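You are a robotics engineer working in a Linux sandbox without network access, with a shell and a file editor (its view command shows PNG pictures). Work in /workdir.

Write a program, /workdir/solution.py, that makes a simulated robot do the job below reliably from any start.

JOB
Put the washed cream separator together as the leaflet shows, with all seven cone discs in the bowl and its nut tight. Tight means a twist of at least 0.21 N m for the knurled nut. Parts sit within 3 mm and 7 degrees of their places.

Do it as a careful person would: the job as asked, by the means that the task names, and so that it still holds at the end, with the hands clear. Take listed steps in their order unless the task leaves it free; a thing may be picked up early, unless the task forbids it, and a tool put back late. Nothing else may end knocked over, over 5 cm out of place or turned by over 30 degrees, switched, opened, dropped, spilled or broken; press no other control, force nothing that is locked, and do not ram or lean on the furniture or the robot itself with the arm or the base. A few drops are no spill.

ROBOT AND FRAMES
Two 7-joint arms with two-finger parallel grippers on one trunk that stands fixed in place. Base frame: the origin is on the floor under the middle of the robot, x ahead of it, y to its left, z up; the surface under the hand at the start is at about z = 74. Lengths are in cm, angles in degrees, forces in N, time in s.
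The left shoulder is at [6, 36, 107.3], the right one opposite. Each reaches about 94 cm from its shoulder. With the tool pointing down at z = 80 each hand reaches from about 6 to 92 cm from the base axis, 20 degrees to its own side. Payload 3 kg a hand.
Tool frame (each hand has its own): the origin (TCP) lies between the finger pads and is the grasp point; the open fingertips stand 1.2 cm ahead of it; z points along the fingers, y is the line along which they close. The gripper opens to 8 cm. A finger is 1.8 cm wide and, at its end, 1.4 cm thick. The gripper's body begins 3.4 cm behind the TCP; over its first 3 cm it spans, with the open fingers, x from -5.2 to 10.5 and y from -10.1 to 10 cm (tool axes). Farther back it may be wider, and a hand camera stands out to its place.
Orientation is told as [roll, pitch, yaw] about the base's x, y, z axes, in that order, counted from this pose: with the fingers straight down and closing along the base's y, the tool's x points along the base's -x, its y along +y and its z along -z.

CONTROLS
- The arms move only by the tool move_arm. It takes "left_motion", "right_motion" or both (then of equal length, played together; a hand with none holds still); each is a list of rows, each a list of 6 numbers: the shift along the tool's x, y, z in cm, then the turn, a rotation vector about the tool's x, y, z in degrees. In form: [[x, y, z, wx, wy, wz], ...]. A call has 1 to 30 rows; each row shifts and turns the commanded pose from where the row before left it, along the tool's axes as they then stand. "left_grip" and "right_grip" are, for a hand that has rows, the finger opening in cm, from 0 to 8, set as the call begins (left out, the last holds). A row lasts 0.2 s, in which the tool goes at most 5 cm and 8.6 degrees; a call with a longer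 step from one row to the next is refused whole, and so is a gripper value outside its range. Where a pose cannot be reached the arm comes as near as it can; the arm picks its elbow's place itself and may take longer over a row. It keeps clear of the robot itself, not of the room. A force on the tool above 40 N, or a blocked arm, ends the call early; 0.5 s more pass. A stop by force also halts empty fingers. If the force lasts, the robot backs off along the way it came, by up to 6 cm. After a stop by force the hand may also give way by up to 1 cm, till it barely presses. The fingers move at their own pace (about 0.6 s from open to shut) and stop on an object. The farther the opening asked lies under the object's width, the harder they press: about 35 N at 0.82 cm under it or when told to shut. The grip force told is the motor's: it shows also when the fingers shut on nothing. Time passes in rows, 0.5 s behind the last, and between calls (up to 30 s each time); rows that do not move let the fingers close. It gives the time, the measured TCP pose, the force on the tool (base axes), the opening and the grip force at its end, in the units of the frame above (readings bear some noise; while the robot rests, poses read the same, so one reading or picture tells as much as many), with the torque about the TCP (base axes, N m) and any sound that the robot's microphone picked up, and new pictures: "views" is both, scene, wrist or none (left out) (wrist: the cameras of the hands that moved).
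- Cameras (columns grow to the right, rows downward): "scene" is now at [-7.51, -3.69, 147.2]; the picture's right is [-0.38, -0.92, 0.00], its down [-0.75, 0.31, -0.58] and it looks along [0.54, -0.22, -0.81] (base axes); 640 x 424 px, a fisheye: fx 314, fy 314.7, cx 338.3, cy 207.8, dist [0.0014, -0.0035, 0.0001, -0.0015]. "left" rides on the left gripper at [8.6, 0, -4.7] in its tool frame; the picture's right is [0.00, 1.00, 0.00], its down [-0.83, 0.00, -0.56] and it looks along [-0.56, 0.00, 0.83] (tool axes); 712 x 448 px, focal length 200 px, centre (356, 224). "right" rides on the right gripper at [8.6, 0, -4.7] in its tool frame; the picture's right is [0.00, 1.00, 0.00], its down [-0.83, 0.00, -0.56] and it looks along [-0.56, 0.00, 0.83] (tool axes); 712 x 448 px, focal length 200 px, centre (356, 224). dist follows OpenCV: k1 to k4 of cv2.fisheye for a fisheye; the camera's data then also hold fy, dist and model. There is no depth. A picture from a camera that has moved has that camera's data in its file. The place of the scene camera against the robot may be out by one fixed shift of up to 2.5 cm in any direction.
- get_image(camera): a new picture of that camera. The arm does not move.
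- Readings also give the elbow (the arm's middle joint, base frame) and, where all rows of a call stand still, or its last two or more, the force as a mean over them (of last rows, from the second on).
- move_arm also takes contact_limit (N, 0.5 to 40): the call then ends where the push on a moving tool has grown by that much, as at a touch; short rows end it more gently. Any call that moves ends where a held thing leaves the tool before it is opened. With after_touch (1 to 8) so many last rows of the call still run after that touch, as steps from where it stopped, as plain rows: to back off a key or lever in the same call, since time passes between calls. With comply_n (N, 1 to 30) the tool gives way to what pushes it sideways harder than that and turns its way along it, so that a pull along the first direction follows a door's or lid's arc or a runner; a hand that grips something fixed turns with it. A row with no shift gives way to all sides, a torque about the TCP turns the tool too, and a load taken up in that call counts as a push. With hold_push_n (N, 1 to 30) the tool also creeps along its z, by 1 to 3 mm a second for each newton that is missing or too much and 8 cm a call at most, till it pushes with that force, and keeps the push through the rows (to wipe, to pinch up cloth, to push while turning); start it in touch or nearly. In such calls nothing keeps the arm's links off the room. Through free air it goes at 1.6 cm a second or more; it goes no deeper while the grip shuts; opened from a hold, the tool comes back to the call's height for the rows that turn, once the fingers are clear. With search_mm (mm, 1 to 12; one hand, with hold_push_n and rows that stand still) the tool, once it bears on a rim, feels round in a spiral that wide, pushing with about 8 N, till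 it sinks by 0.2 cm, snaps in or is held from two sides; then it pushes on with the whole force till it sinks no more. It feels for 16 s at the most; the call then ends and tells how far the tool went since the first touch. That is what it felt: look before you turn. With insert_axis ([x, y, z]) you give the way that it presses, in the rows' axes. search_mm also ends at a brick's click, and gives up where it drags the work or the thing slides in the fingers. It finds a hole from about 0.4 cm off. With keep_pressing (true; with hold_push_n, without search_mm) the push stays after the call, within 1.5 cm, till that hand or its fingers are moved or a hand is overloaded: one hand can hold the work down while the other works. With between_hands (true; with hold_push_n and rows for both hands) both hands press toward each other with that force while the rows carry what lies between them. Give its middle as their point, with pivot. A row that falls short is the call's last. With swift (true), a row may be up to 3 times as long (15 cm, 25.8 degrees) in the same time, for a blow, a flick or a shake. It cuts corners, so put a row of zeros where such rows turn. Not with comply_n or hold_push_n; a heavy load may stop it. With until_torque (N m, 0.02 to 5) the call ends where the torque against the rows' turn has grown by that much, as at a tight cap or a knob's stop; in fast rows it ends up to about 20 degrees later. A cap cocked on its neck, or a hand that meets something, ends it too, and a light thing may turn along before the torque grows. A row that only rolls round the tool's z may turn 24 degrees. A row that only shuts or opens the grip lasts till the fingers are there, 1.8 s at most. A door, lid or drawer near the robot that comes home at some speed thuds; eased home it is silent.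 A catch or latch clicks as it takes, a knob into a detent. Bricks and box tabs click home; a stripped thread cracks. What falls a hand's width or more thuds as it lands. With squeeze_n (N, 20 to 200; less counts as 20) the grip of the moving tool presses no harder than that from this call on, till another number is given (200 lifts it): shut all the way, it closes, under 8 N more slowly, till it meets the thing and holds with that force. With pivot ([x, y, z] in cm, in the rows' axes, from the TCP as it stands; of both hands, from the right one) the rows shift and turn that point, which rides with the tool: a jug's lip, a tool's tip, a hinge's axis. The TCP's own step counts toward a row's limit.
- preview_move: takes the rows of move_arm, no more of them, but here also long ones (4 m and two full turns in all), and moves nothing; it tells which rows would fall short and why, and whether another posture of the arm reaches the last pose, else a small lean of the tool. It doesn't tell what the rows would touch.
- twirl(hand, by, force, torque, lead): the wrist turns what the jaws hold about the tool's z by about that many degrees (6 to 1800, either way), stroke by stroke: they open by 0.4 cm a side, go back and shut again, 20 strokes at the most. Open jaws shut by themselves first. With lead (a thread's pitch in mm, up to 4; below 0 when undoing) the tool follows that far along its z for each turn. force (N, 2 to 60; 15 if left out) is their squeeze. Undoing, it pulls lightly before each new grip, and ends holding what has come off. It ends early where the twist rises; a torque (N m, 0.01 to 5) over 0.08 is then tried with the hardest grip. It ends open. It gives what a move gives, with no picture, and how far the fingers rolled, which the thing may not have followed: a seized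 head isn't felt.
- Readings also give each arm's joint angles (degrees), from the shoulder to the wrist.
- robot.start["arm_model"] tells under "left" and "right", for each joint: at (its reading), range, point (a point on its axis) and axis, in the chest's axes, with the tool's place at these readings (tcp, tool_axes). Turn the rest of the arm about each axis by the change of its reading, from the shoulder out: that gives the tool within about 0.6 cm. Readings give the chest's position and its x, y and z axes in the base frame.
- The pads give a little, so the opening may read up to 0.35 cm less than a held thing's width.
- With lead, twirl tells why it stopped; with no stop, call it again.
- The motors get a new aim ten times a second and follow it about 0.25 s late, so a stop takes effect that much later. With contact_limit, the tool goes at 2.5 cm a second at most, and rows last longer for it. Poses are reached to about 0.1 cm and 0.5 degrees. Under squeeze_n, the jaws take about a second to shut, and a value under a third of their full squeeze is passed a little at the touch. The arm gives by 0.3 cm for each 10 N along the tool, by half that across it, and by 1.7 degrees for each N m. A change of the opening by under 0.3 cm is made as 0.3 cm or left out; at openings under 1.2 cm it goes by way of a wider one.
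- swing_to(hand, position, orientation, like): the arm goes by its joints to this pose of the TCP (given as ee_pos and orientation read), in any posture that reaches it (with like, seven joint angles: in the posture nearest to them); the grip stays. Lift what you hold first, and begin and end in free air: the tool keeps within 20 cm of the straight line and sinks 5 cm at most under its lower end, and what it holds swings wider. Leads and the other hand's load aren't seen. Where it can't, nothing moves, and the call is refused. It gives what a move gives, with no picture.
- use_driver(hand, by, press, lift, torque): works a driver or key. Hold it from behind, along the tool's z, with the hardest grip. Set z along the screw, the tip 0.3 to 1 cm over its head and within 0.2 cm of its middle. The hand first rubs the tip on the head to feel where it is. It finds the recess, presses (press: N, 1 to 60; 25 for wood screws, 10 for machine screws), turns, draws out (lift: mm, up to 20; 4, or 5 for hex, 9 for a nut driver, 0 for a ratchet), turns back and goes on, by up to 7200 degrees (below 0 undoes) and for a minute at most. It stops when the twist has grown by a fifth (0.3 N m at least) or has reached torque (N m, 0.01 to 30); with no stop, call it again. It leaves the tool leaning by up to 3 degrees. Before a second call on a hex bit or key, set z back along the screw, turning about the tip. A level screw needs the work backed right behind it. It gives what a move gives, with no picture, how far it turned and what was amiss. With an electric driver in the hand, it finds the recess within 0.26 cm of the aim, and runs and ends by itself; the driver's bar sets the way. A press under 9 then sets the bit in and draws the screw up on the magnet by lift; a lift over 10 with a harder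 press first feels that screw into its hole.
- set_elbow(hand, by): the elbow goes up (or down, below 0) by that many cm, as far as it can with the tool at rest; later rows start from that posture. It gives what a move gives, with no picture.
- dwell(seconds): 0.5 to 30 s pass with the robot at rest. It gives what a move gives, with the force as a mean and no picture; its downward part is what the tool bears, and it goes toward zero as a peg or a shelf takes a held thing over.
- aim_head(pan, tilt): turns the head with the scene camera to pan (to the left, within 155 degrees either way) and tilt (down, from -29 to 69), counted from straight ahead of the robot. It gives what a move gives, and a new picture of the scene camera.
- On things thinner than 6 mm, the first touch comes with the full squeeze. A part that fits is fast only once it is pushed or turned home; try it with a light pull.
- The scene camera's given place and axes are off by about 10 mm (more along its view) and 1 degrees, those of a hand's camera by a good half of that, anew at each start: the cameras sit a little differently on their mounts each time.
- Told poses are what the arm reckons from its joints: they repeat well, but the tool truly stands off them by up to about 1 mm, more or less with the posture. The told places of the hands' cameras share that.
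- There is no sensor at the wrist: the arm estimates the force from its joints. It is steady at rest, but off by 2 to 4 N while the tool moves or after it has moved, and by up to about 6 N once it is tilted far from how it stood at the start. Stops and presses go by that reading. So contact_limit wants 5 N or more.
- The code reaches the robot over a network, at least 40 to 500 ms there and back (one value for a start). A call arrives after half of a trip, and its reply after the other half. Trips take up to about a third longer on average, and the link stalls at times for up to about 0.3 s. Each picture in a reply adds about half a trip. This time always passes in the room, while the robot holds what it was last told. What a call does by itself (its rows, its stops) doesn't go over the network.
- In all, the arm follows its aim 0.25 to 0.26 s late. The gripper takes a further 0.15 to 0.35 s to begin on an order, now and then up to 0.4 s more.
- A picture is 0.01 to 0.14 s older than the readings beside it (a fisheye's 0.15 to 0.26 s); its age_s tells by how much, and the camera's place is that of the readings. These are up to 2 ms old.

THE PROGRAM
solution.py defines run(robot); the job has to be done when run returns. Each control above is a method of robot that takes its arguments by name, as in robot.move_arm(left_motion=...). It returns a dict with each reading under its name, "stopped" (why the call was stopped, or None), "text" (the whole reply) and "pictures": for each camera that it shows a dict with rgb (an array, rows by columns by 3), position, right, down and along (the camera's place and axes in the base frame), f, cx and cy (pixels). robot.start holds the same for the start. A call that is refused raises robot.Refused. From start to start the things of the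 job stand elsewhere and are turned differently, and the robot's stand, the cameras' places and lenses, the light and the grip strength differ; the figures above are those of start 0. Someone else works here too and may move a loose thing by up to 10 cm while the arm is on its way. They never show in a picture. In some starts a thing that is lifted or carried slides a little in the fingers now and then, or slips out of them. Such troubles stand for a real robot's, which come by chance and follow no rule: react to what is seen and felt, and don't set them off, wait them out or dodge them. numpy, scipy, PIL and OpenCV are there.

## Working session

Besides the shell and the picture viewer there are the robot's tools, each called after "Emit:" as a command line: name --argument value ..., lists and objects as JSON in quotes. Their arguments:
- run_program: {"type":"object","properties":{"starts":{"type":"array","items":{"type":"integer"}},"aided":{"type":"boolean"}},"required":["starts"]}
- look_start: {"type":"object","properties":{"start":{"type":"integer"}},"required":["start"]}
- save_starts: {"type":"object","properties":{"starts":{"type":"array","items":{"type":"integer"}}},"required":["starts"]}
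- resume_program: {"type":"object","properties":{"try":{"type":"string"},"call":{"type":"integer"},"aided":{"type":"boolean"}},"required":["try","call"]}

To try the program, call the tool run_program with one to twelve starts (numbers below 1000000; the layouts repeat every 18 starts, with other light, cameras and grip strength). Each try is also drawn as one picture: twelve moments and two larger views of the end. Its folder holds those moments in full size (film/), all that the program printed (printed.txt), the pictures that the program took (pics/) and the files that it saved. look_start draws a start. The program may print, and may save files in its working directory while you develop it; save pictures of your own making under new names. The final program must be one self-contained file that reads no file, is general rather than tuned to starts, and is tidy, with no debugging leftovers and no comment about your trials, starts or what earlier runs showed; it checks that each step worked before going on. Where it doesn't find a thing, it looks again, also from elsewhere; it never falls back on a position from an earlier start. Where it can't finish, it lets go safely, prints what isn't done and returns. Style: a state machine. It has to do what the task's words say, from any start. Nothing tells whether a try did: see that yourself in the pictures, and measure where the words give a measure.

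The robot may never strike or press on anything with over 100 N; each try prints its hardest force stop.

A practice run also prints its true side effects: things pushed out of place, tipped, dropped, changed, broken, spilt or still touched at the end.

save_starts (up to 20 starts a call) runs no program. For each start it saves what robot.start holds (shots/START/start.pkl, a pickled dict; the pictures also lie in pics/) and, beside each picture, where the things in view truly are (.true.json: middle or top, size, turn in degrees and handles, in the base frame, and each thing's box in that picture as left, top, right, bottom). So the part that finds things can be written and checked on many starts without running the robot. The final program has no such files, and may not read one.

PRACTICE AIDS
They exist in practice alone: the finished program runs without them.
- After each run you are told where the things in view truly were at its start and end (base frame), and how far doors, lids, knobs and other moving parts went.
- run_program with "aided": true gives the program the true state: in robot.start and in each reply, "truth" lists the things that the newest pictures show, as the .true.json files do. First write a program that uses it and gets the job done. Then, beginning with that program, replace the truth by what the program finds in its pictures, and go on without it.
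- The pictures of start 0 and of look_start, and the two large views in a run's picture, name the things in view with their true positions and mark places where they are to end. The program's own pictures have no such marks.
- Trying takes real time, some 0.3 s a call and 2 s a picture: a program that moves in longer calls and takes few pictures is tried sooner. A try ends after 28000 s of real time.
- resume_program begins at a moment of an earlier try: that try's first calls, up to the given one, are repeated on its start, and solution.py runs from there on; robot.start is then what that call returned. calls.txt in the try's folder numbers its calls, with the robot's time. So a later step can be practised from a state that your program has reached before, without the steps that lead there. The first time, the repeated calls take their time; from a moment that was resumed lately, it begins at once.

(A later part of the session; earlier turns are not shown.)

Emit:
run_program --starts '[2,3,4,5,6,9,10,12,14,16]' --aided true

```text
start 2: the program ran to its end; ended at 872 s after 273 calls; force stops 0; side effects: separator milk spout is still touched; picture: runs/019_start2/film.png
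truly, at the start (base frame, cm): bowl base middle [54.6, -5.7, 78.6], turned 171.0 degrees; rubber ring middle [78.6, 19.3, 76.1], turned -64.0 degrees; cone disc middle [64.2, 33.7, 77.0], turned -89.0 degrees; cone disc middle [64.4, 26.5, 77.0], turned -89.0 degrees; cone disc middle [64.6, 19.3, 77.0], turned -89.0 degrees; cone disc middle [64.7, 12.1, 77.0], turned -89.0 degrees; cone disc middle [56.6, 33.6, 77.0], turned -89.0 degrees; cone disc middle [56.8, 26.4, 77.0], turned -89.0 degrees; cone disc middle [57.0, 19.2, 77.0], turned -89.0 degrees; necked disc middle [57.1, 12.0, 77.4], turned -89.0 degrees; bowl hood middle [57.9, 44.5, 77.0], turned -35.0 degrees; milk spout middle [78.3, -21.1, 76.8], turned 76.0 degrees; cream spout middle [59.5, -25.4, 76.2], turned -140.0 degrees; float chamber middle [61.9, -47.6, 75.7], turned 88.0 degrees; float middle [47.8, 9.9, 74.8], turned 87.0 degrees; milk vat middle [78.6, -42.3, 77.1], turned 79.0 degrees
truly, at the end (base frame, cm): bowl base middle [66.0, -2.0, 84.6], turned 180.0 degrees; bowl hood middle [66.0, -1.9, 84.9], turned -81.0 degrees; milk spout middle [64.2, -0.2, 86.2], turned 135.0 degrees; cream spout middle [59.5, -25.4, 76.2], turned -140.0 degrees; float chamber middle [61.9, -47.6, 75.7], turned 88.0 degrees; float middle [47.8, 9.9, 74.8], turned 87.0 degrees; milk vat middle [78.6, -42.3, 77.1], turned 79.0 degrees; vat stopper middle [75.7, 25.5, 78.9], turned -64.0 degrees; knurled nut middle [66.0, -2.0, 88.6], turned 109.0 degrees; draining board middle [60.7, 22.9, 76.2], turned -89.0 degrees; small draining board middle [79.2, 18.4, 75.3], turned -64.0 degrees; separator leaflet middle [100.1, 0.9, 87.3], turned -86.0 degrees
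Stopped: it would not go on. Not done: milk spout, cream spout, float chamber, float, milk vat, stopper.
MB 281 real 2302 cpu 51 ['approach -> find #47 w 4.99', 'find -> choose #54 w 8.00']

start 3: the program ran to its end; ended at 836 s after 367 calls; force stops 0; side effects: none; picture: runs/019_start3/film.png
truly, at the start (base frame, cm): bowl base middle [65.6, 2.8, 78.6], turned 129.0 degrees; rubber ring middle [63.7, 22.3, 76.1], turned -89.0 degrees; cone disc middle [47.5, 39.0, 77.0], turned -85.0 degrees; cone disc middle [48.1, 31.9, 77.0], turned -85.0 degrees; cone disc middle [48.7, 24.7, 77.0], turned -85.0 degrees; cone disc middle [49.3, 17.5, 77.0], turned -85.0 degrees; cone disc middle [39.9, 38.4, 77.0], turned -85.0 degrees; cone disc middle [40.5, 31.2, 77.0], turned -85.0 degrees; cone disc middle [41.1, 24.0, 77.0], turned -85.0 degrees; necked disc middle [41.8, 16.9, 77.4], turned -85.0 degrees; bowl hood middle [60.8, 39.3, 77.0], turned 86.0 degrees; milk spout middle [61.6, -15.1, 76.8], turned -73.0 degrees; cream spout middle [42.3, -26.1, 76.2], turned -91.0 degrees; float chamber middle [38.9, -43.8, 75.7], turned 48.0 degrees; float middle [32.0, -6.6, 74.8], turned 128.0 degrees; milk vat middle [59.3, -36.1, 77.1], turned 113.0 degrees
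truly, at the end (base frame, cm): milk spout middle [49.3, -0.2, 82.7], turned 134.0 degrees; cream spout middle [49.1, -3.8, 87.1], turned -136.0 degrees; float chamber middle [50.9, -2.0, 90.3], turned 63.0 degrees; milk vat middle [50.9, -1.9, 94.4], turned -146.0 degrees; vat stopper middle [50.9, -2.0, 96.0], turned -119.0 degrees; draining board middle [44.6, 27.9, 76.2], turned -85.0 degrees
The separator is put together and its nut is tight.
MB 281 real 1630 cpu 56 ['carry -> lost #281 w 0.00', 'lost -> find #282 w 8.00', 'find -> choose #289 w 8.00']

start 4: the program ran to its end; ended at 784 s after 315 calls; force stops 0; side effects: separator tap is still touched; picture: runs/019_start4/film.png
truly, at the start (base frame, cm): bowl base middle [89.2, 16.4, 78.6], turned 88.0 degrees; rubber ring middle [78.7, 11.3, 76.1], turned -93.0 degrees; cone disc middle [63.3, 27.2, 77.0], turned -86.0 degrees; cone disc middle [63.8, 20.0, 77.0], turned -86.0 degrees; cone disc middle [64.3, 12.8, 77.0], turned -86.0 degrees; cone disc middle [64.8, 5.7, 77.0], turned -86.0 degrees; cone disc middle [55.7, 26.7, 77.0], turned -86.0 degrees; cone disc middle [56.2, 19.5, 77.0], turned -86.0 degrees; cone disc middle [56.7, 12.3, 77.0], turned -86.0 degrees; necked disc middle [57.2, 5.2, 77.4], turned -86.0 degrees; bowl hood middle [81.7, 30.7, 77.0], turned 152.0 degrees; milk spout middle [75.4, -25.4, 76.8], turned -92.0 degrees; cream spout middle [59.9, -33.1, 76.2], turned -71.0 degrees; float chamber middle [62.2, -60.7, 75.7], turned -135.0 degrees; float middle [78.0, -12.8, 74.8], turned 82.0 degrees; milk vat middle [83.7, -48.0, 77.1], turned 178.0 degrees
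truly, at the end (base frame, cm): milk spout middle [64.3, -10.3, 82.7], turned 135.0 degrees; cream spout middle [64.1, -13.6, 87.1], turned -137.0 degrees; float chamber middle [65.9, -11.9, 90.3], turned -131.0 degrees; milk vat middle [65.8, -11.9, 94.4], turned 154.0 degrees; vat stopper middle [66.1, -12.1, 96.4], turned -118.0 degrees; small draining board middle [78.6, 10.1, 75.3], turned -93.0 degrees; separator leaflet middle [99.3, -12.1, 87.3], turned -98.0 degrees; draining board middle [60.2, 16.2, 76.2], turned -86.0 degrees
Stopped: it would not go on. Not done: stopper.
MB 288 real 1639 cpu 49 []

start 5: the program ran to its end; ended at 616 s after 256 calls; force stops 0; side effects: none; picture: runs/019_start5/film.png
truly, at the start (base frame, cm): bowl base middle [83.5, 7.4, 78.6], turned -4.0 degrees; rubber ring middle [74.2, 21.7, 76.1], turned -89.0 degrees; cone disc middle [61.6, 33.2, 77.0], turned -87.0 degrees; cone disc middle [62.0, 26.1, 77.0], turned -87.0 degrees; cone disc middle [62.4, 18.9, 77.0], turned -87.0 degrees; cone disc middle [62.8, 11.7, 77.0], turned -87.0 degrees; cone disc middle [54.0, 32.8, 77.0], turned -87.0 degrees; cone disc middle [54.4, 25.6, 77.0], turned -87.0 degrees; cone disc middle [54.8, 18.4, 77.0], turned -87.0 degrees; necked disc middle [55.2, 11.3, 77.4], turned -87.0 degrees; bowl hood middle [83.0, 41.9, 77.0], turned -72.0 degrees; milk spout middle [77.5, -13.3, 76.8], turned -107.0 degrees; cream spout middle [59.2, -26.1, 76.2], turned 81.0 degrees; float chamber middle [55.9, -42.9, 75.7], turned 74.0 degrees; float middle [47.8, -25.7, 74.8], turned 161.0 degrees; milk vat middle [75.0, -34.8, 77.1], turned -3.0 degrees
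truly, at the end (base frame, cm): bowl base middle [66.0, -2.0, 84.6], turned -2.0 degrees; milk spout middle [64.3, -0.2, 82.7], turned 135.0 degrees; cream spout middle [64.4, -3.8, 87.1], turned -135.0 degrees; float chamber middle [66.1, -2.1, 90.3], turned 34.0 degrees; float middle [47.8, -25.7, 74.8], turned 161.0 degrees; milk vat middle [75.0, -34.8, 77.1], turned -3.0 degrees; vat stopper middle [73.9, 28.4, 78.9], turned -90.0 degrees; knurled nut middle [66.0, -2.0, 88.6], turned -138.0 degrees; small draining board middle [74.1, 20.4, 75.3], turned -89.0 degrees; draining board middle [58.4, 22.2, 76.2], turned -87.0 degrees; separator leaflet middle [101.1, -7.8, 87.3], turned -95.0 degrees
Stopped: not there. Not done: float chamber, float, milk vat, stopper.
MB 281 real 1449 cpu 46 ['carry -> lost #244 w 0.10', 'lost -> find #245 w 7.99']

start 6: the program ran to its end; ended at 974 s after 343 calls; force stops 0; side effects: none; picture: runs/019_start6/film.png
truly, at the start (base frame, cm): bowl base middle [87.8, 4.2, 78.6], turned -47.0 degrees; rubber ring middle [81.1, 28.7, 76.1], turned -91.0 degrees; cone disc middle [66.3, 37.5, 77.0], turned -80.0 degrees; cone disc middle [67.5, 30.5, 77.0], turned -80.0 degrees; cone disc middle [68.8, 23.4, 77.0], turned -80.0 degrees; cone disc middle [70.1, 16.3, 77.0], turned -80.0 degrees; cone disc middle [58.8, 36.2, 77.0], turned -80.0 degrees; cone disc middle [60.1, 29.1, 77.0], turned -80.0 degrees; cone disc middle [61.3, 22.0, 77.0], turned -80.0 degrees; necked disc middle [62.6, 14.9, 77.4], turned -80.0 degrees; bowl hood middle [90.9, 52.9, 77.0], turned 61.0 degrees; milk spout middle [77.8, -13.6, 76.8], turned -142.0 degrees; cream spout middle [59.4, -4.0, 76.2], turned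 91.0 degrees; float chamber middle [64.6, -41.0, 75.7], turned -178.0 degrees; float middle [59.5, -22.2, 74.8], turned -152.0 degrees; milk vat middle [84.2, -36.0, 77.1], turned 100.0 degrees
truly, at the end (base frame, cm): milk spout middle [69.2, 4.8, 82.7], turned 135.0 degrees; cream spout middle [69.2, 1.4, 87.1], turned -136.0 degrees; float chamber middle [70.9, 3.1, 90.3], turned 122.0 degrees; milk vat middle [70.9, 3.2, 94.4], turned 146.0 degrees; vat stopper middle [70.6, 3.3, 96.5], turned -129.0 degrees; draining board middle [64.4, 26.2, 76.2], turned -80.0 degrees; small draining board middle [80.9, 27.7, 75.3], turned -91.0 degrees
Stopped: not there. Not done: stopper.
MB 285 real 2499 cpu 51 ['lower -> lost #331 w 0.89', 'lost -> find #332 w 7.96']

start 9: the program ran to its end; ended at 213 s after 97 calls; force stops 0; side effects: none; picture: runs/019_start9/film.png
truly, at the start (base frame, cm): bowl base middle [81.3, -21.2, 78.6], turned -37.0 degrees; rubber ring middle [80.3, -1.8, 76.1], turned -55.0 degrees; cone disc middle [56.2, 23.3, 77.0], turned -79.0 degrees; cone disc middle [57.6, 16.2, 77.0], turned -79.0 degrees; cone disc middle [58.9, 9.1, 77.0], turned -79.0 degrees; cone disc middle [60.3, 2.1, 77.0], turned -79.0 degrees; cone disc middle [48.7, 21.8, 77.0], turned -79.0 degrees; cone disc middle [50.1, 14.7, 77.0], turned -79.0 degrees; cone disc middle [51.5, 7.7, 77.0], turned -79.0 degrees; necked disc middle [52.8, 0.6, 77.4], turned -79.0 degrees; bowl hood middle [83.1, 22.2, 77.0], turned 96.0 degrees; milk spout middle [69.4, -36.1, 76.8], turned 91.0 degrees; cream spout middle [52.8, -34.5, 76.2], turned -48.0 degrees; float chamber middle [61.8, -58.8, 75.7], turned -145.0 degrees; float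 middle [57.2, -13.8, 74.8], turned 5.0 degrees; milk vat middle [85.7, -45.7, 77.1], turned -16.0 degrees
truly, at the end (base frame, cm): bowl base middle [66.0, -17.0, 84.6], turned 0.0 degrees; rubber ring middle [66.0, -18.0, 82.4], turned -46.0 degrees; cone disc middle [56.2, 23.3, 77.0], turned -79.0 degrees; cone disc middle [57.6, 16.2, 77.0], turned -79.0 degrees; cone disc middle [58.9, 9.1, 77.0], turned -79.0 degrees; cone disc middle [60.3, 2.1, 77.0], turned -79.0 degrees; cone disc middle [48.7, 21.8, 77.0], turned -79.0 degrees; cone disc middle [50.1, 14.7, 77.0], turned -79.0 degrees; cone disc middle [51.5, 7.7, 77.0], turned -79.0 degrees; necked disc middle [52.8, 0.6, 77.4], turned -79.0 degrees; bowl hood middle [83.1, 22.2, 77.0], turned 96.0 degrees; milk spout middle [69.4, -36.1, 76.8], turned 91.0 degrees; cream spout middle [52.8, -34.5, 76.2], turned -48.0 degrees; float chamber middle [61.8, -58.8, 75.7], turned -145.0 degrees; float middle [68.1, 30.9, 74.8], turned -93.0 degrees; milk vat middle [85.7, -45.7, 77.1], turned -16.0 degrees
Stopped: not there. Not done: rubber ring, cone disc, cone disc, cone disc, cone disc, cone disc, cone disc, cone disc, necked disc, bowl hood, knurled nut, milk spout, cream spout, float chamber, float, milk vat, stopper.
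MB 282 real 357 cpu 36 ['check -> find #86 w 7.96']

start 10: the program ran to its end; ended at 627 s after 280 calls; force stops 0; side effects: separator milk spout is still touched; picture: runs/019_start10/film.png
truly, at the start (base frame, cm): bowl base middle [66.6, -8.2, 78.6], turned -89.0 degrees; rubber ring middle [62.3, 18.6, 76.1], turned -95.0 degrees; cone disc middle [46.1, 29.2, 77.0], turned -90.0 degrees; cone disc middle [46.1, 22.0, 77.0], turned -90.0 degrees; cone disc middle [46.0, 14.8, 77.0], turned -90.0 degrees; cone disc middle [46.0, 7.6, 77.0], turned -90.0 degrees; cone disc middle [38.5, 29.3, 77.0], turned -90.0 degrees; cone disc middle [38.5, 22.1, 77.0], turned -90.0 degrees; cone disc middle [38.4, 14.9, 77.0], turned -90.0 degrees; necked disc middle [38.4, 7.7, 77.4], turned -90.0 degrees; bowl hood middle [50.5, 38.7, 77.0], turned 66.0 degrees; milk spout middle [66.1, -27.3, 76.8], turned -70.0 degrees; cream spout middle [45.3, -28.2, 76.2], turned -116.0 degrees; float chamber middle [34.7, -45.5, 75.7], turned -4.0 degrees; float middle [38.5, -11.1, 74.8], turned 87.0 degrees; milk vat middle [52.9, -49.1, 77.1], turned 152.0 degrees
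truly, at the end (base frame, cm): bowl base middle [51.0, -7.0, 84.6], turned -92.0 degrees; bowl hood middle [51.0, -7.0, 84.9], turned 19.0 degrees; milk spout middle [49.2, -5.2, 85.3], turned 135.0 degrees; cream spout middle [45.3, -28.2, 76.2], turned -116.0 degrees; float chamber middle [34.7, -45.5, 75.7], turned -4.0 degrees; float middle [38.5, -11.1, 74.8], turned 87.0 degrees; milk vat middle [52.9, -49.1, 77.1], turned 152.0 degrees; vat stopper middle [62.9, 25.4, 78.9], turned -95.0 degrees; draining board middle [42.2, 18.4, 76.2], turned -90.0 degrees; small draining board middle [62.1, 17.5, 75.3], turned -95.0 degrees; separator leaflet middle [86.3, -10.2, 87.3], turned -88.0 degrees
Stopped: it would not go on. Not done: milk spout, cream spout, float chamber, float, milk vat, stopper.
MB 282 real 1529 cpu 47 []

start 12: the program ran to its end; ended at 620 s after 236 calls; force stops 0; side effects: separator milk spout is still touched; picture: runs/019_start12/film.png
truly, at the start (base frame, cm): bowl base middle [77.7, -7.2, 79.6], turned -24.0 degrees; rubber ring middle [75.5, 3.3, 76.1], turned -96.0 degrees; cone disc middle [55.5, 18.8, 77.0], turned -88.0 degrees; cone disc middle [55.8, 11.6, 77.0], turned -88.0 degrees; cone disc middle [56.0, 4.4, 77.0], turned -88.0 degrees; cone disc middle [56.3, -2.8, 77.0], turned -88.0 degrees; cone disc middle [47.9, 18.5, 77.0], turned -88.0 degrees; cone disc middle [48.2, 11.3, 77.0], turned -88.0 degrees; cone disc middle [48.4, 4.1, 77.0], turned -88.0 degrees; necked disc middle [48.7, -3.1, 77.4], turned -88.0 degrees; bowl hood middle [71.8, 20.9, 77.0], turned -173.0 degrees; milk spout middle [75.7, -28.8, 76.8], turned 100.0 degrees; cream spout middle [50.1, -41.5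, 76.2], turned 127.0 degrees; float chamber middle [50.6, -64.6, 75.7], turned -6.0 degrees; float middle [44.3, -23.3, 74.8], turned -4.0 degrees; milk vat middle [81.5, -52.6, 77.1], turned -148.0 degrees
truly, at the end (base frame, cm): bowl base middle [61.0, -17.0, 84.6], turned -2.0 degrees; bowl hood middle [61.0, -16.9, 84.9], turned -161.0 degrees; milk spout middle [59.2, -15.1, 85.2], turned 135.0 degrees; cream spout middle [50.1, -41.5, 76.2], turned 127.0 degrees; float chamber middle [50.6, -64.6, 75.7], turned -6.0 degrees; float middle [44.3, -23.3, 74.8], turned -4.0 degrees; milk vat middle [81.5, -52.6, 77.1], turned -148.0 degrees; vat stopper middle [76.0, 10.4, 78.9], turned -96.0 degrees; knurled nut middle [61.0, -17.0, 88.6], turned -15.0 degrees; draining board middle [52.1, 7.8, 76.2], turned -88.0 degrees; small draining board middle [75.2, 2.5, 75.3], turned -96.0 degrees; separator leaflet middle [94.7, -18.9, 87.3], turned -91.0 degrees
Stopped: it would not go on. Not done: milk spout, cream spout, float chamber, float, milk vat, stopper.
MB 285 real 1489 cpu 44 []

start 14: the program ran to its end; ended at 633 s after 265 calls; force stops 0; side effects: separator milk spout is still touched; picture: runs/019_start14/film.png
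truly, at the start (base frame, cm): bowl base middle [78.0, 28.1, 78.6], turned -117.0 degrees; rubber ring middle [64.0, 10.7, 76.1], turned -90.0 degrees; cone disc middle [54.6, 19.9, 77.0], turned -96.0 degrees; cone disc middle [53.8, 12.7, 77.0], turned -96.0 degrees; cone disc middle [53.0, 5.6, 77.0], turned -96.0 degrees; cone disc middle [52.2, -1.6, 77.0], turned -96.0 degrees; cone disc middle [47.0, 20.7, 77.0], turned -96.0 degrees; cone disc middle [46.2, 13.6, 77.0], turned -96.0 degrees; cone disc middle [45.5, 6.4, 77.0], turned -96.0 degrees; necked disc middle [44.7, -0.8, 77.4], turned -96.0 degrees; bowl hood middle [72.9, 12.4, 77.0], turned 87.0 degrees; milk spout middle [68.2, -24.5, 76.8], turned 6.0 degrees; cream spout middle [45.8, -24.4, 76.2], turned 2.0 degrees; float chamber middle [42.8, -42.7, 75.7], turned 89.0 degrees; float middle [44.5, -13.8, 74.8], turned 163.0 degrees; milk vat middle [77.8, -44.3, 77.1], turned -80.0 degrees
truly, at the end (base frame, cm): bowl base middle [56.0, -12.0, 84.6], turned 177.0 degrees; bowl hood middle [55.9, -12.0, 84.9], turned 52.0 degrees; milk spout middle [54.2, -10.1, 87.3], turned 135.0 degrees; cream spout middle [45.8, -24.4, 76.2], turned 2.0 degrees; float chamber middle [42.8, -42.7, 75.7], turned 89.0 degrees; float middle [44.5, -13.8, 74.8], turned 163.0 degrees; milk vat middle [77.8, -44.3, 77.1], turned -80.0 degrees; vat stopper middle [64.0, 17.5, 78.9], turned -90.0 degrees; knurled nut middle [56.0, -12.0, 88.6], turned 20.0 degrees; draining board middle [49.6, 9.6, 76.2], turned -96.0 degrees; small draining board middle [64.0, 9.5, 75.3], turned -90.0 degrees; separator leaflet middle [90.1, -11.0, 87.3], turned -91.0 degrees
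Stopped: it would not go on. Not done: milk spout, cream spout, float chamber, float, milk vat, stopper.
MB 285 real 1631 cpu 48 []

start 16: the program ran to its end; ended at 697 s after 327 calls; force stops 0; side effects: none; picture: runs/019_start16/film.png
truly, at the start (base frame, cm): bowl base middle [73.6, 13.8, 78.7], turned -7.0 degrees; rubber ring middle [62.9, 15.5, 76.1], turned -93.0 degrees; cone disc middle [46.7, 26.6, 77.0], turned -72.0 degrees; cone disc middle [48.8, 19.7, 77.0], turned -72.0 degrees; cone disc middle [51.0, 12.9, 77.0], turned -72.0 degrees; cone disc middle [53.2, 6.0, 77.0], turned -72.0 degrees; cone disc middle [39.4, 24.3, 77.0], turned -72.0 degrees; cone disc middle [41.6, 17.4, 77.0], turned -72.0 degrees; cone disc middle [43.8, 10.6, 77.0], turned -72.0 degrees; necked disc middle [45.9, 3.7, 77.4], turned -72.0 degrees; bowl hood middle [73.6, 34.1, 77.0], turned -141.0 degrees; milk spout middle [57.0, -23.2, 76.8], turned -94.0 degrees; cream spout middle [43.5, -22.7, 76.2], turned -95.0 degrees; float chamber middle [41.4, -45.2, 75.7], turned 150.0 degrees; float middle [71.1, -3.6, 74.8], turned -20.0 degrees; milk vat middle [59.4, -44.5, 77.1], turned -81.0 degrees
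truly, at the end (base frame, cm): milk spout middle [54.2, -5.2, 82.7], turned 134.0 degrees; cream spout middle [54.1, -8.7, 87.1], turned -137.0 degrees; float chamber middle [56.0, -7.0, 90.3], turned 165.0 degrees; milk vat middle [56.0, -7.1, 94.4], turned -101.0 degrees; vat stopper middle [56.0, -7.1, 96.0], turned -115.0 degrees; draining board middle [46.3, 15.2, 76.2], turned -72.0 degrees
The separator is put together and its nut is tight.
MB 281 real 1573 cpu 52 []
```

```bash
cd /workdir; python3 dev/odd.py '019_*'
```

```text
== 019_start10
STEP 1 ring try 1 #67 left inside [62.21 18.58 75.87] 45/0 -45/0 cost 1.14
 preview right hand would fall short: row 13, 14, 18, 19, 20, 21, 22 (row 13: the arm would meet the other arm; short by 2.1 cm and 2.0 degrees; another posture of the ar
 preview right hand would fall short: row 11, 12, 13, 14, 15, 16, 17, 18, 19, 20, 21 (row 11: the arm would meet the other arm; short by 1.4 cm and 1.0 degrees; another p
STEP 2 disc try 1 #84 right across [45.99 21.97 76.12] 60/0 30/0 cost 0.74
 preview right hand would fall short: row 8, 9, 10, 11, 12, 13, 14, 15, 16, 17, 18 (row 8: the arm would meet the other arm; short by 2.6 cm and 3.0 degrees; another post
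 preview right hand would fall short: row 7, 8, 9, 10, 11, 12, 13, 14, 15, 16, 17, 18, 19 (row 7: the arm would meet the other arm; short by 4.5 cm and 4.0 degrees; anoth
STEP 3 disc try 1 #99 right across [45.98 14.79 76.11] 60/0 30/0 cost 0.80
 preview right hand would fall short: row 8, 9, 10, 11, 12, 13, 14, 15, 16, 17, 18 (row 8: the arm would meet the other arm; short by 2.6 cm and 3.0 degrees; another post
 preview right hand would fall short: row 8, 9, 10, 11, 12, 13, 14, 15, 16, 17, 18, 19 (row 8: the arm would meet the other arm; short by 8.5 cm and 6.0 degrees; another 
STEP 4 disc try 1 #114 right across [38.39 14.8 76.13] 60/0 30/0 cost 0.97
 preview right hand would fall short: row 8, 9, 10, 11, 12, 13, 14, 15, 16, 17, 18 (row 8: the arm would meet the other arm; short by 2.5 cm and 3.0 degrees; another post
 preview right hand would fall short: row 7, 8, 9, 10, 11, 12, 13, 14, 15, 16, 17, 18, 19 (row 7: the arm would meet the other arm; short by 4.4 cm and 3.0 degrees; anoth
STEP 5 disc try 1 #129 right across [45.97 7.59 76.11] 52/0 30/0 cost 1.19
 preview right hand would fall short: row 8, 9, 10, 11, 12, 13, 14, 15, 16, 17, 18 (row 8: the arm would meet the other arm; short by 2.5 cm and 3.0 degrees; another post
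 preview right hand would fall short: row 8, 9, 10, 11, 12, 13, 14, 15, 16, 17, 18, 19 (row 8: the arm would meet the other arm; short by 8.5 cm and 6.0 degrees; another 
 preview right hand would fall short: row 8, 9, 10, 11, 12, 13, 14, 15, 16, 17, 18, 19 (row 8: the arm would meet the other arm; short by 1.3 cm and 3.0 degrees; another 
 preview right hand would fall short: row 9, 10, 11, 12, 13, 14, 15, 16, 17, 18, 19, 20, 21 (row 9: the arm would meet the other arm; short by 1.5 cm and 4.0 degrees; ano
 preview right hand would fall short: row 7, 8, 9, 10, 11, 12, 13, 14, 15, 16, 17, 18, 19 (row 7: the arm would meet the other arm; short by 4.0 cm and 2.0 degrees; anoth
 preview right hand would fall short: row 9, 16, 17, 18, 19, 20 (row 9: the arm would meet the other arm; short by 2.1 cm and 2.0 degrees; another posture of the arm reac
STEP 6 disc try 1 #148 right across [38.4 21.99 76.12] 112/8 113/8 cost 3.86
 preview right hand would fall short: row 8, 9, 10, 11, 12, 13, 14, 15, 16, 17, 18, 19, 20 (row 8: the arm would meet the other arm; short by 3.1 cm and 4.0 degrees; anot
 preview right hand would fall short: row 6, 7, 8, 9, 10, 11, 12, 13, 14, 15, 16, 17, 18 (row 6: the arm would meet the other arm; short by 1.5 cm and 2.0 degrees; anothe
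 preview right hand would fall short: row 8, 9, 10, 11, 12, 13, 14, 15, 16, 17, 18, 19 (row 8: the arm would meet the other arm; short by 3.2 cm and 5.0 degrees; another 
 preview right hand would fall short: row 15, 16, 17, 18, 19, 20, 21, 22, 23, 24, 25, 26, 27 (row 15: the arm would meet the other arm; short by 0.4 cm and 0.0 degrees; a
STEP 7 disc try 1 #165 right across [46. 29.16 76.11] -150/8 30/8 cost 4.27
 preview right hand would fall short: row 7, 8, 9, 10, 11, 12, 13, 14, 15, 16, 17, 18, 19 (row 7: the arm would meet the other arm; short by 4.0 cm and 4.0 degrees; anoth
 preview right hand would fall short: row 9, 10, 11, 12, 13, 14, 15, 16, 17, 18, 19, 20, 21 (row 9: the arm would meet the other arm; short by 1.8 cm and 6.0 degrees; ano
 preview right hand would fall short: row 7, 8, 9, 10, 11, 12, 13, 14, 15, 16, 17, 18, 19 (row 7: the arm would meet the other arm; short by 4.0 cm and 2.0 degrees; anoth
 preview right hand would fall short: row 9, 10, 11, 12, 13, 14, 15, 16, 17, 18, 19, 20, 21 (row 9: the arm would meet the other arm; short by 2.5 cm and 9.0 degrees; ano
 preview right hand would fall short: row 7, 8, 9, 10, 11, 12, 13, 14, 15, 16, 17, 18, 19 (row 7: the arm would meet the other arm; short by 3.3 cm and 2.0 degrees; anoth
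 #246 twirl [51.07 -6.89 89.71] w 4.22 TIGHT {'fingers rolled': 222.0, 'strokes': 4}
STEP 12 milk try 1 #250 right channel [65.32 -24.87 74.01] 110/8 -45/8 cost 6.12
 #260 refit_held milk score 0.35 d [-0.07 -0.02 0.03] rot [-0. 0.3 0.] err [-0.02 -0.03 0.01] truetilt 1
 #262 [45.8 -1.78 84.23] w 1.80 row 3 (right hand): TOUCH
 #263 [45.73 -1.74 84.08] w 1.80 row 5 (right hand): TOUCH
 #266 [45.76 -1.69 84.24] w 1.80 row 4 (right hand): TOUCH
 #267 [45.79 -1.66 84.24] w 1.80 row 4 (right hand): TOUCH
 #268 [45.79 -1.74 84.07] w 1.80 row 5 (right hand): TOUCH
 #271 [45.75 -1.72 84.29] w 1.80 row 4 (right hand): TOUCH
 #272 [45.84 -1.71 84.24] w 1.80 row 3 (right hand): TOUCH
 #273 [45.81 -1.73 84.14] w 1.80 row 4 (right hand): TOUCH
 #277 [45.8 -1.73 84.23] w 1.80 row 4 (right hand): TOUCH
 #278 [45.78 -1.75 84.24] w 1.80 row 4 (right hand): TOUCH
== 019_start12
 #204 twirl [60.89 -17.01 89.3] w 4.30 TIGHT {'fingers rolled': 188.0, 'strokes': 4}
STEP 12 milk try 1 #207 right channel [76.03 -31.37 74.03] -81/8 -45/8 cost 6.66
 #213 refit_held milk score 0.35 d [0.08 -0.01 -0.03] rot [-0.1 -0.4 0.3] err [-0.11 -0.13 -0.02] truetilt 0
 #219 [55.8 -11.89 84.14] w 1.78 row 5 (right hand): TOUCH
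 #223 [55.83 -11.86 84.27] w 1.78 row 4 (right hand): TOUCH
 #224 [55.84 -11.82 84.25] w 1.78 row 5 (right hand): TOUCH
 #226 refit_held milk score 0.37 d [-0.01 -0. 0.06] rot [-0.1 0.5 -0.3] err [-0.04 -0.19 0.01] truetilt 1
 #227 [55.91 -11.87 85.43] w 1.78 row 3 (right hand): TOUCH
 #228 [55.8 -11.87 84.26] w 1.78 row 9 (right hand): TOUCH
 #229 [55.84 -11.86 84.21] w 1.78 row 5 (right hand): TOUCH
 #231 refit_held milk score 0.37 d [-0.03 0.01 -0.03] rot [-0.2 -0.3 0.2] err [-0.1 -0.2 0.04] truetilt 1
 #233 [55.85 -11.82 84.23] w 1.78 row 4 (right hand): TOUCH
 #234 [55.86 -11.76 84.27] w 1.78 row 5 (right hand): TOUCH
== 019_start14
STEP 11 nut try 1 #203 left across [36.18 -1.38 73.99] -22/8 -75/8 cost 2.32
 #219 [54.87 -12.71 89.45] w 4.24 row 4 (left hand): TOUCH
 #222 twirl [55.96 -12.03 89.32] w 4.21 TIGHT {'fingers rolled': 235.0, 'strokes': 5}
STEP 12 milk try 1 #226 right channel [65.69 -24.81 74.04] -174/16 -45/16 cost 15.67
 #237 [50.79 -6.86 86.2] w 1.81 row 2 (right hand): TOUCH
 #238 [50.73 -6.82 86.22] w 1.81 row 3 (right hand): TOUCH
 #239 [50.77 -6.85 86.22] w 1.81 row 4 (right hand): TOUCH
 #243 [50.78 -6.84 86.33] w 1.81 row 5 (right hand): TOUCH
 #245 [50.82 -6.8 86.33] w 1.81 row 2 (right hand): TOUCH
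 #246 [50.77 -6.82 86.29] w 1.81 row 4 (right hand): TOUCH
 #247 [50.85 -6.81 86.27] w 1.81 row 4 (right hand): TOUCH
 #251 [50.8 -6.81 86.26] w 1.81 row 5 (right hand): TOUCH
 #253 [50.85 -6.77 86.25] w 1.81 row 3 (right hand): TOUCH
 #254 [50.86 -6.73 86.29] w 1.81 row 3 (right hand): TOUCH
 #255 [50.9 -6.73 86.25] w 1.81 row 5 (right hand): TOUCH
 #259 [50.88 -6.74 86.35] w 1.81 row 5 (right hand): TOUCH
 #261 [50.8 -6.72 86.31] w 1.81 row 3 (right hand): TOUCH
 #262 [50.83 -6.71 86.29] w 1.81 row 3 (right hand): TOUCH
 #263 [50.8 -6.68 86.29] w 1.81 row 4 (right hand): TOUCH
== 019_start16
STEP 2 disc try 1 #68 left across [53.2 6.01 76.12] -30/0 -37/0 cost 1.57
 preview right hand would fall short: row 12, 13, 14, 15, 16, 17, 18, 19, 20, 21 (row 12: the arm would meet the other arm; short by 4.3 cm and 4.0 degrees; another postu
STEP 3 disc try 1 #83 right across [41.6 17.43 76.13] 60/0 30/0 cost 0.62
 preview right hand would fall short: row 8, 9, 10, 11, 12, 13, 14, 15, 16, 17, 18, 19 (row 8: the arm would meet the other arm; short by 3.5 cm and 4.0 degrees; another 
 preview right hand would fall short: row 7, 8, 18 (row 7: the arm would meet the other arm; short by 1.0 cm and 1.0 degrees; another posture of the arm reaches the last 
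STEP 4 disc try 1 #98 right across [51.02 12.89 76.11] 75/0 30/0 cost 0.79
 preview right hand would fall short: row 8, 9, 10, 11, 12, 13, 14, 15, 16, 17, 18, 19 (row 8: the arm would meet the other arm; short by 3.3 cm and 4.0 degrees; another 
 preview right hand would fall short: row 7, 8, 18 (row 7: the arm would meet the other arm; short by 0.9 cm and 1.0 degrees; another posture of the arm reaches the last 
STEP 5 disc try 1 #113 right across [43.79 10.58 76.12] 52/0 30/0 cost 0.98
 preview right hand would fall short: row 8, 9, 10, 11, 12, 13, 14, 15, 16, 17, 18, 19 (row 8: the arm would meet the other arm; short by 3.5 cm and 4.0 degrees; another 
 preview right hand would fall short: row 7, 8, 18 (row 7: the arm would meet the other arm; short by 0.9 cm and 1.0 degrees; another posture of the arm reaches the last 
 preview right hand would fall short: row 7, 8, 9, 10, 11, 12, 15, 16, 17, 18, 19, 20, 21, 22, 23, 24 (row 7: the arm would meet the other arm; short by 4.4 cm and 3.0 de
 preview right hand would fall short: row 7, 8, 9, 10, 11, 12, 13, 14, 15, 16, 17, 18, 19, 20 (row 7: the arm would meet the other arm; short by 1.0 cm and 1.0 degrees; a
 preview right hand would fall short: row 10, 11, 18, 19, 20, 21, 22 (row 10: the arm would meet the other arm; short by 1.9 cm and 5.0 degrees; another posture of the ar
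 preview right hand would fall short: row 7, 8, 9, 10, 11, 12, 13, 14, 15, 16, 17, 18 (row 7: the arm would meet the other arm; short by 0.4 cm and 0.0 degrees; another p
STEP 6 disc try 1 #132 right across [48.83 19.7 76.12] 135/8 98/8 cost 3.43
 preview right hand would fall short: row 9, 10, 11, 12, 13, 14, 15, 16, 17, 18, 19 (row 9: the arm would meet the other arm; short by 2.5 cm and 2.0 degrees; another pos
 preview right hand would fall short: row 8, 9, 10, 14, 15, 16, 17, 18, 19, 20, 21, 22, 23, 24, 25 (row 8: the arm would meet the other arm; short by 4.3 cm and 6.0 degre
 preview right hand would fall short: row 9, 10, 11, 12, 13, 14, 15, 16, 17, 18, 19 (row 9: the arm would meet the other arm; short by 3.4 cm and 3.0 degrees; another pos
 preview right hand would fall short: row 10, 11, 12, 13, 14, 15, 16, 17, 18, 19 (row 10: the arm would meet the other arm; short by 1.2 cm and 3.0 degrees; another postu
 preview right hand would fall short: row 16, 17, 18, 19, 20, 21, 22, 23, 24, 25, 26, 27, 28, 29 (row 16: the arm would meet the other arm; short by 4.0 cm and 0.0 degree
 preview right hand would fall short: row 14, 15, 16, 17, 18, 19, 20 (row 14: the arm would meet the other arm; short by 2.1 cm and 0.0 degrees; another posture of the ar
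 preview right hand would fall short: row 7, 8, 9, 10, 11, 12, 13, 14, 15, 16, 17, 18 (row 7: the arm would meet the other arm; short by 4.3 cm and 5.0 degrees; another p
STEP 7 disc try 1 #153 left across [46.66 26.59 76.12] -15/8 -37/8 cost 3.99
 preview right hand would fall short: row 12, 13, 14, 15, 16, 17, 18, 19, 20 (row 12: the arm would meet the other arm; short by 4.3 cm and 4.0 degrees; another posture o
 preview right hand would fall short: row 12, 13, 14, 15, 16, 17, 18, 19, 20, 21 (row 12: the arm would meet the other arm; short by 7.1 cm and 8.0 degrees; another postu
 preview right hand would fall short: row 12, 13, 14, 15, 16, 17, 18, 19, 20 (row 12: the arm would meet the other arm; short by 4.3 cm and 1.0 degrees; another posture o
 #229 twirl [56. -6.98 89.39] w 4.20 TIGHT {'fingers rolled': 89.0, 'strokes': 3}
STEP 12 milk try 1 #232 right channel [57.22 -20.63 74.03] 86/8 -45/8 cost 6.25
 #244 [50.84 -1.64 83.05] w 1.81 row 8 (right hand): TOUCH
STEP 16 vat try 1 #296 right wall [59.46 -44.5 74.01] 45/0 23/0 cost 0.34
 #302 refit_held vat score 0.52 d [0.41 -0.04 0.05] rot [0.1 -0.3 0.3] err [0.02 0.11 0.03] truetilt 0
== 019_start2
STEP 0 nut try 1 #32 right across [83.97 -4.76 74.] -165/24 75/24 cost 14.56 ASIDE [48.04 -16.03 73.95]
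STEP 0 base try 1 #43 right across [54.61 -5.68 74.] 30/0 30/0 cost 0.26
 #46 refit base score 0.21 d [0.04 0.04 0.02] rot [0.1 -0.1 0.] err [6.35 -6.44 0.03] truetilt 0
 !! approach -> find #47 w 4.99
 !! find -> choose #54 w 8.00
STEP 0 base try 2 #55 right across [48.33 0.89 74.01] 37/0 30/0 cost 0.36
STEP 12 milk try 1 #235 right channel [77.76 -23.52 74.04] -104/16 -45/16 cost 14.84
 #241 refit_held milk score 0.35 d [0.01 0.04 -0.03] rot [-0. -0.2 0.3] err [-0.12 0.06 0.04] truetilt 0
 #244 refit_held milk score 0.35 d [-0.03 0.02 -0.01] rot [0. -0.1 0.] err [-0.04 0.05 0.07] truetilt 0
 #245 [60.78 3.14 86.33] w 1.79 row 2 (right hand): TOUCH
 #246 [60.91 3.09 86.3] w 1.79 row 4 (right hand): TOUCH
 #247 [60.86 3.12 86.29] w 1.79 row 4 (right hand): TOUCH
 #249 refit_held milk score 0.36 d [-0.03 0.03 0.01] rot [0.1 0.1 -0.2] err [0.03 0.09 -0.01] truetilt 1
 #251 [60.78 3.26 86.26] w 1.79 row 6 (right hand): TOUCH
 #252 refit_held milk score 0.34 d [-0.02 0.03 -0.04] rot [0.1 -0.4 -0.2] err [0.01 0.09 0.07] truetilt 0
 #253 [60.85 3.22 86.28] w 1.79 row 3 (right hand): TOUCH
 #254 [60.74 3.22 86.29] w 1.79 row 4 (right hand): TOUCH
 #255 [60.76 3.23 86.31] w 1.79 row 4 (right hand): TOUCH
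 #259 [60.69 3.22 86.25] w 1.79 row 6 (right hand): TOUCH
 #261 [60.6 3.35 86.16] w 1.79 row 3 (right hand): TOUCH
 #262 [60.68 3.31 85.2] w 1.79 row 9 (right hand): TOUCH
 #263 [60.67 3.36 84.98] w 1.79 row 5 (right hand): TOUCH
 #267 [60.59 3.37 86.21] w 1.79 row 3 (right hand): TOUCH
 #268 refit_held milk score 0.37 d [-0.03 -0.02 0.01] rot [-0. 0.1 0.2] err [0.13 -0. 0.03] truetilt 1
 #269 [60.63 3.37 85.17] w 1.79 row 5 (right hand): TOUCH
 #270 [60.62 3.32 85.19] w 1.79 row 4 (right hand): TOUCH
 #271 [60.66 3.34 84.94] w 1.79 row 5 (right hand): TOUCH
== 019_start3
STEP 0 nut try 1 #33 left across [42.67 -1.78 73.94] -173/24 -165/24 cost 12.87 ASIDE [32.92 -15.96 73.96]
 #39 refit_held nut score 0.36 d [0.02 -0.13 -0.01] rot [0. -1.2 -0.1]
STEP 1 ring try 1 #82 left inside [63.63 22.36 75.92] -52/0 -38/0 cost 0.94
 preview right hand would fall short: row 13, 14, 18, 19, 20, 21, 22 (row 13: the arm would meet the other arm; short by 2.1 cm and 2.0 degrees; another posture of the ar
STEP 2 disc try 1 #98 right across [49.28 17.52 76.12] 53/0 37/0 cost 0.63
 preview right hand would fall short: row 7, 8, 9, 10, 11, 12, 16, 17, 18, 19, 20 (row 7: the arm would meet the other arm; short by 2.1 cm and 2.0 degrees; another postu
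STEP 3 disc try 1 #112 right across [48.65 24.68 76.14] 67/0 37/0 cost 1.07
 preview right hand would fall short: row 7, 8, 9, 10, 11, 12, 16, 17, 18, 19, 20 (row 7: the arm would meet the other arm; short by 2.1 cm and 2.0 degrees; another postu
 preview right hand would fall short: row 7, 8, 9, 10, 11, 12, 13, 14, 15, 16, 17, 18, 19 (row 7: the arm would meet the other arm; short by 2.1 cm and 2.0 degrees; anoth
 preview right hand would fall short: row 7, 8, 18 (row 7: the arm would meet the other arm; short by 0.5 cm and 1.0 degrees; another posture of the arm reaches the last 
 preview right hand would fall short: row 7, 8, 9, 10, 11, 12, 13, 14, 15, 16, 17, 18, 19 (row 7: the arm would meet the other arm; short by 3.8 cm and 2.0 degrees; anoth
 preview right hand would fall short: row 7, 8, 9, 10, 11, 12, 13, 14, 15, 16, 17, 18 (row 7: the arm would meet the other arm; short by 2.1 cm and 1.0 degrees; another p
 preview right hand would fall short: row 10, 11, 12, 13, 14, 15, 16, 17, 18, 19, 20 (row 10: the arm would meet the other arm; short by 1.4 cm and 7.0 degrees; another p
 preview right hand would fall short: row 9, 10, 11, 12, 13, 14, 15, 16, 17, 18, 19, 20, 21 (row 9: the arm would meet the other arm; short by 2.0 cm and 7.0 degrees; ano
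STEP 4 disc try 1 #133 left across [48.03 31.85 76.13] -30/8 -38/8 cost 3.99
 preview right hand would fall short: row 13, 14, 18, 19, 20, 21, 22, 23 (row 13: the arm would meet the other arm; short by 2.2 cm and 2.0 degrees; another posture of th
STEP 5 disc try 1 #148 left across [47.39 39.01 76.14] 15/8 -38/8 cost 4.01
 preview right hand would fall short: row 13, 14, 18, 19, 20, 21, 22 (row 13: the arm would meet the other arm; short by 2.2 cm and 2.0 degrees; another posture of the ar
 preview right hand would fall short: row 12, 13, 14, 15, 16, 17, 18, 19, 20, 21, 22 (row 12: the arm would meet the other arm; short by 7.3 cm and 7.0 degrees; another p
 preview right hand would fall short: row 20 (row 20: the arm would meet the other arm; short by 2.1 cm and 0.0 degrees; another posture of the arm reaches the last pose)
STEP 6 disc try 1 #165 left across [41.09 24.01 76.14] -38/8 -38/8 cost 4.96
 preview right hand would fall short: row 12, 13, 14, 15, 16, 17, 18, 19, 20, 21, 22, 23 (row 12: the arm would meet the other arm; short by 7.3 cm and 7.0 degrees; anoth
 preview right hand would fall short: row 12, 13, 14, 15, 16, 17, 18, 19, 20, 21, 22 (row 12: the arm would meet the other arm; short by 5.3 cm and 4.0 degrees; another p
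 #255 twirl [50.97 -1.96 89.41] w 4.21 TIGHT {'fingers rolled': 88.0, 'strokes': 3}
STEP 12 milk try 1 #258 right channel [60.87 -12.68 74.01] 107/8 -45/8 cost 6.31
 #264 refit_held milk score 0.25 d [-0.1 -0.01 0.13] rot [0. 1.1 -0.1] err [0. 0.16 -0.15] truetilt 0
STEP 13 cream try 1 #275 left wall [42.3 -23.58 73.94] -23/0 -68/0 cost 0.10
 #280 [48.18 -12.5 95.3] w 0.00 row 10 (left hand): the held thing left the tool {'heard': 'thud'}
 !! carry -> lost #281 w 0.00
 !! lost -> find #282 w 8.00
 !! find -> choose #289 w 8.00
STEP 13 cream try 2 #290 left wall [41.21 -18.42 74.01] -65/0 -60/0 cost 0.04
 #301 [55.26 0.21 89.35] w 0.19 row 8 (left hand): TOUCH
STEP 16 vat try 1 #336 right wall [59.31 -36.05 73.98] -53/0 45/0 cost 0.41
 #342 refit_held vat score 0.54 d [-0.33 -0.02 -0.] rot [-0.2 -0. 0.1] err [-0. -0.03 -0.03] truetilt 1
== 019_start4
STEP 0 base try 1 #33 left across [89.21 16.4 74.03] -38/24 -52/24 cost 15.15
 #208 twirl [66.03 -11.91 89.38] w 4.21 TIGHT {'fingers rolled': 162.0, 'strokes': 4}
STEP 15 float try 1 #256 right across [78.07 -12.69 74.] 127/16 68/16 cost 12.62
 #262 refit_held float score 0.49 d [-0.44 0.02 -0.02] rot [0.6 -2.9 -0.2] err [0.16 0.45 -0.09] truetilt 1
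 #265 refit_held float score 0.45 d [-0.01 0.01 -0.02] rot [0.1 -0.1 -0.] err [0.17 0.46 -0.03] truetilt 3
 #270 refit_seated float score 0.67 d [0.02 -0.04 -0.09] rot [1.7 0.3 0.] err [0.06 0.33 -0.1] truetilt 0
STEP 17 stopper try 1 #286 left across [78.96 18.04 75.04] -15/8 -37/8 cost 3.60
 #300 refit_held stopper score 0.50 d [0.27 -0.04 -0.26] rot [0. 3.3 -0.]
 #302 [66.14 -12.03 100.49] w 1.68 row 6 (left hand): TOUCH
 #305 refit_held stopper score 0.48 d [-0.49 -0.04 -0.22] rot [0.5 14.3 -0.1]
 #307 [65.1 -11.26 99.86] w 1.71 row 4 (left hand): TOUCH
 #308 [65.43 -11.49 99.7] w 1.72 row 22 (left hand): TOUCH
 #310 refit_held stopper score 0.63 d [0.67 0.01 -0.72] rot [0.2 -3.8 -0.1]
 #312 [66.01 -11.93 99.35] w 1.72 row 7 (left hand): TOUCH
== 019_start5
 #203 twirl [65.99 -2.15 89.3] w 4.22 TIGHT {'fingers rolled': 169.0, 'strokes': 5}
STEP 13 cream try 1 #222 right wall [58.91 -28.56 74.01] -54/0 90/0 cost 0.85
 #233 [61.29 -2.06 89.29] w 0.34 row 8 (right hand): TOUCH
STEP 14 chamber try 1 #238 right wall [55.95 -42.88 74.09] 61/0 23/0 cost 1.40
 !! carry -> lost #244 w 0.10
 !! lost -> find #245 w 7.99
== 019_start6
STEP 0 base try 1 #33 left across [87.76 4.16 74.02] -38/33 -53/33 cost 23.48
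STEP 10 hood try 1 #188 left across [91.01 52.84 74.] 30/33 -75/33 cost 18.99
STEP 11 nut try 1 #201 left across [53.56 7.46 74.] -30/0 -30/0 cost 1.48
 #219 [70.55 2.86 88.86] w 4.25 row 3 (left hand): TOUCH
STEP 13 cream try 1 #247 right wall [59.46 -6.46 73.98] 38/0 172/0 cost 1.40
 #253 refit_held cream score 0.32 d [-0.14 -0.05 -0.] rot [-0.1 -0.4 -2.] err [-0. 0.1 -0.04] truetilt 0
STEP 16 vat try 1 #292 right wall [84.17 -35.96 74.03] 52/0 90/0 cost 0.32
 #298 refit_held vat score 0.45 d [-0.54 0. 0.21] rot [-0.2 0.6 0.2] err [0.09 0.01 -0.04] truetilt 1
STEP 17 stopper try 1 #306 left across [81.24 35.46 75.08] -0/8 -30/8 cost 1.58
 #322 [70.9 2.85 100.64] w 1.68 row 6 (left hand): TOUCH
 #324 refit_held stopper score 0.49 d [-0.29 -0.08 -1.33] rot [0.4 11.4 -0.1]
 #328 [70.65 3.27 99.34] w 1.75 row 5 (left hand): TOUCH
 !! lower -> lost #331 w 0.89
 !! lost -> find #332 w 7.96
== 019_start9
STEP 0 float try 1 #33 left across [57.3 -13.87 73.99] 8/16 -90/16 cost 13.20 ASIDE [67.99 30.97 73.97]
STEP 1 ring try 1 #66 right inside [80.33 -1.84 75.9] 75/16 83/16 cost 11.51
 #73 refit_held ring score 0.26 d [-0.85 0.24 0.69] rot [-0.5 9.5 -0.2] err [-0.18 1.07 -0.47] truetilt 1
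 #79 refit_seated ring score 0.01 d [-0.04 -0. -0.51] rot [1.5 -2. -0.] err [0. 0.96 -1.28] truetilt 19
 #82 refit_seated ring score 0.09 d [-0.02 -0. -0.34] rot [0.8 0.2 0.] err [0.02 0.96 -1.11] truetilt 19
 #85 refit_seated ring score 0.14 d [-0.01 0.01 -0.4] rot [-0.8 -0.5 -0.] err [0.04 0.98 -1.16] truetilt 19
 !! check -> find #86 w 7.96
```

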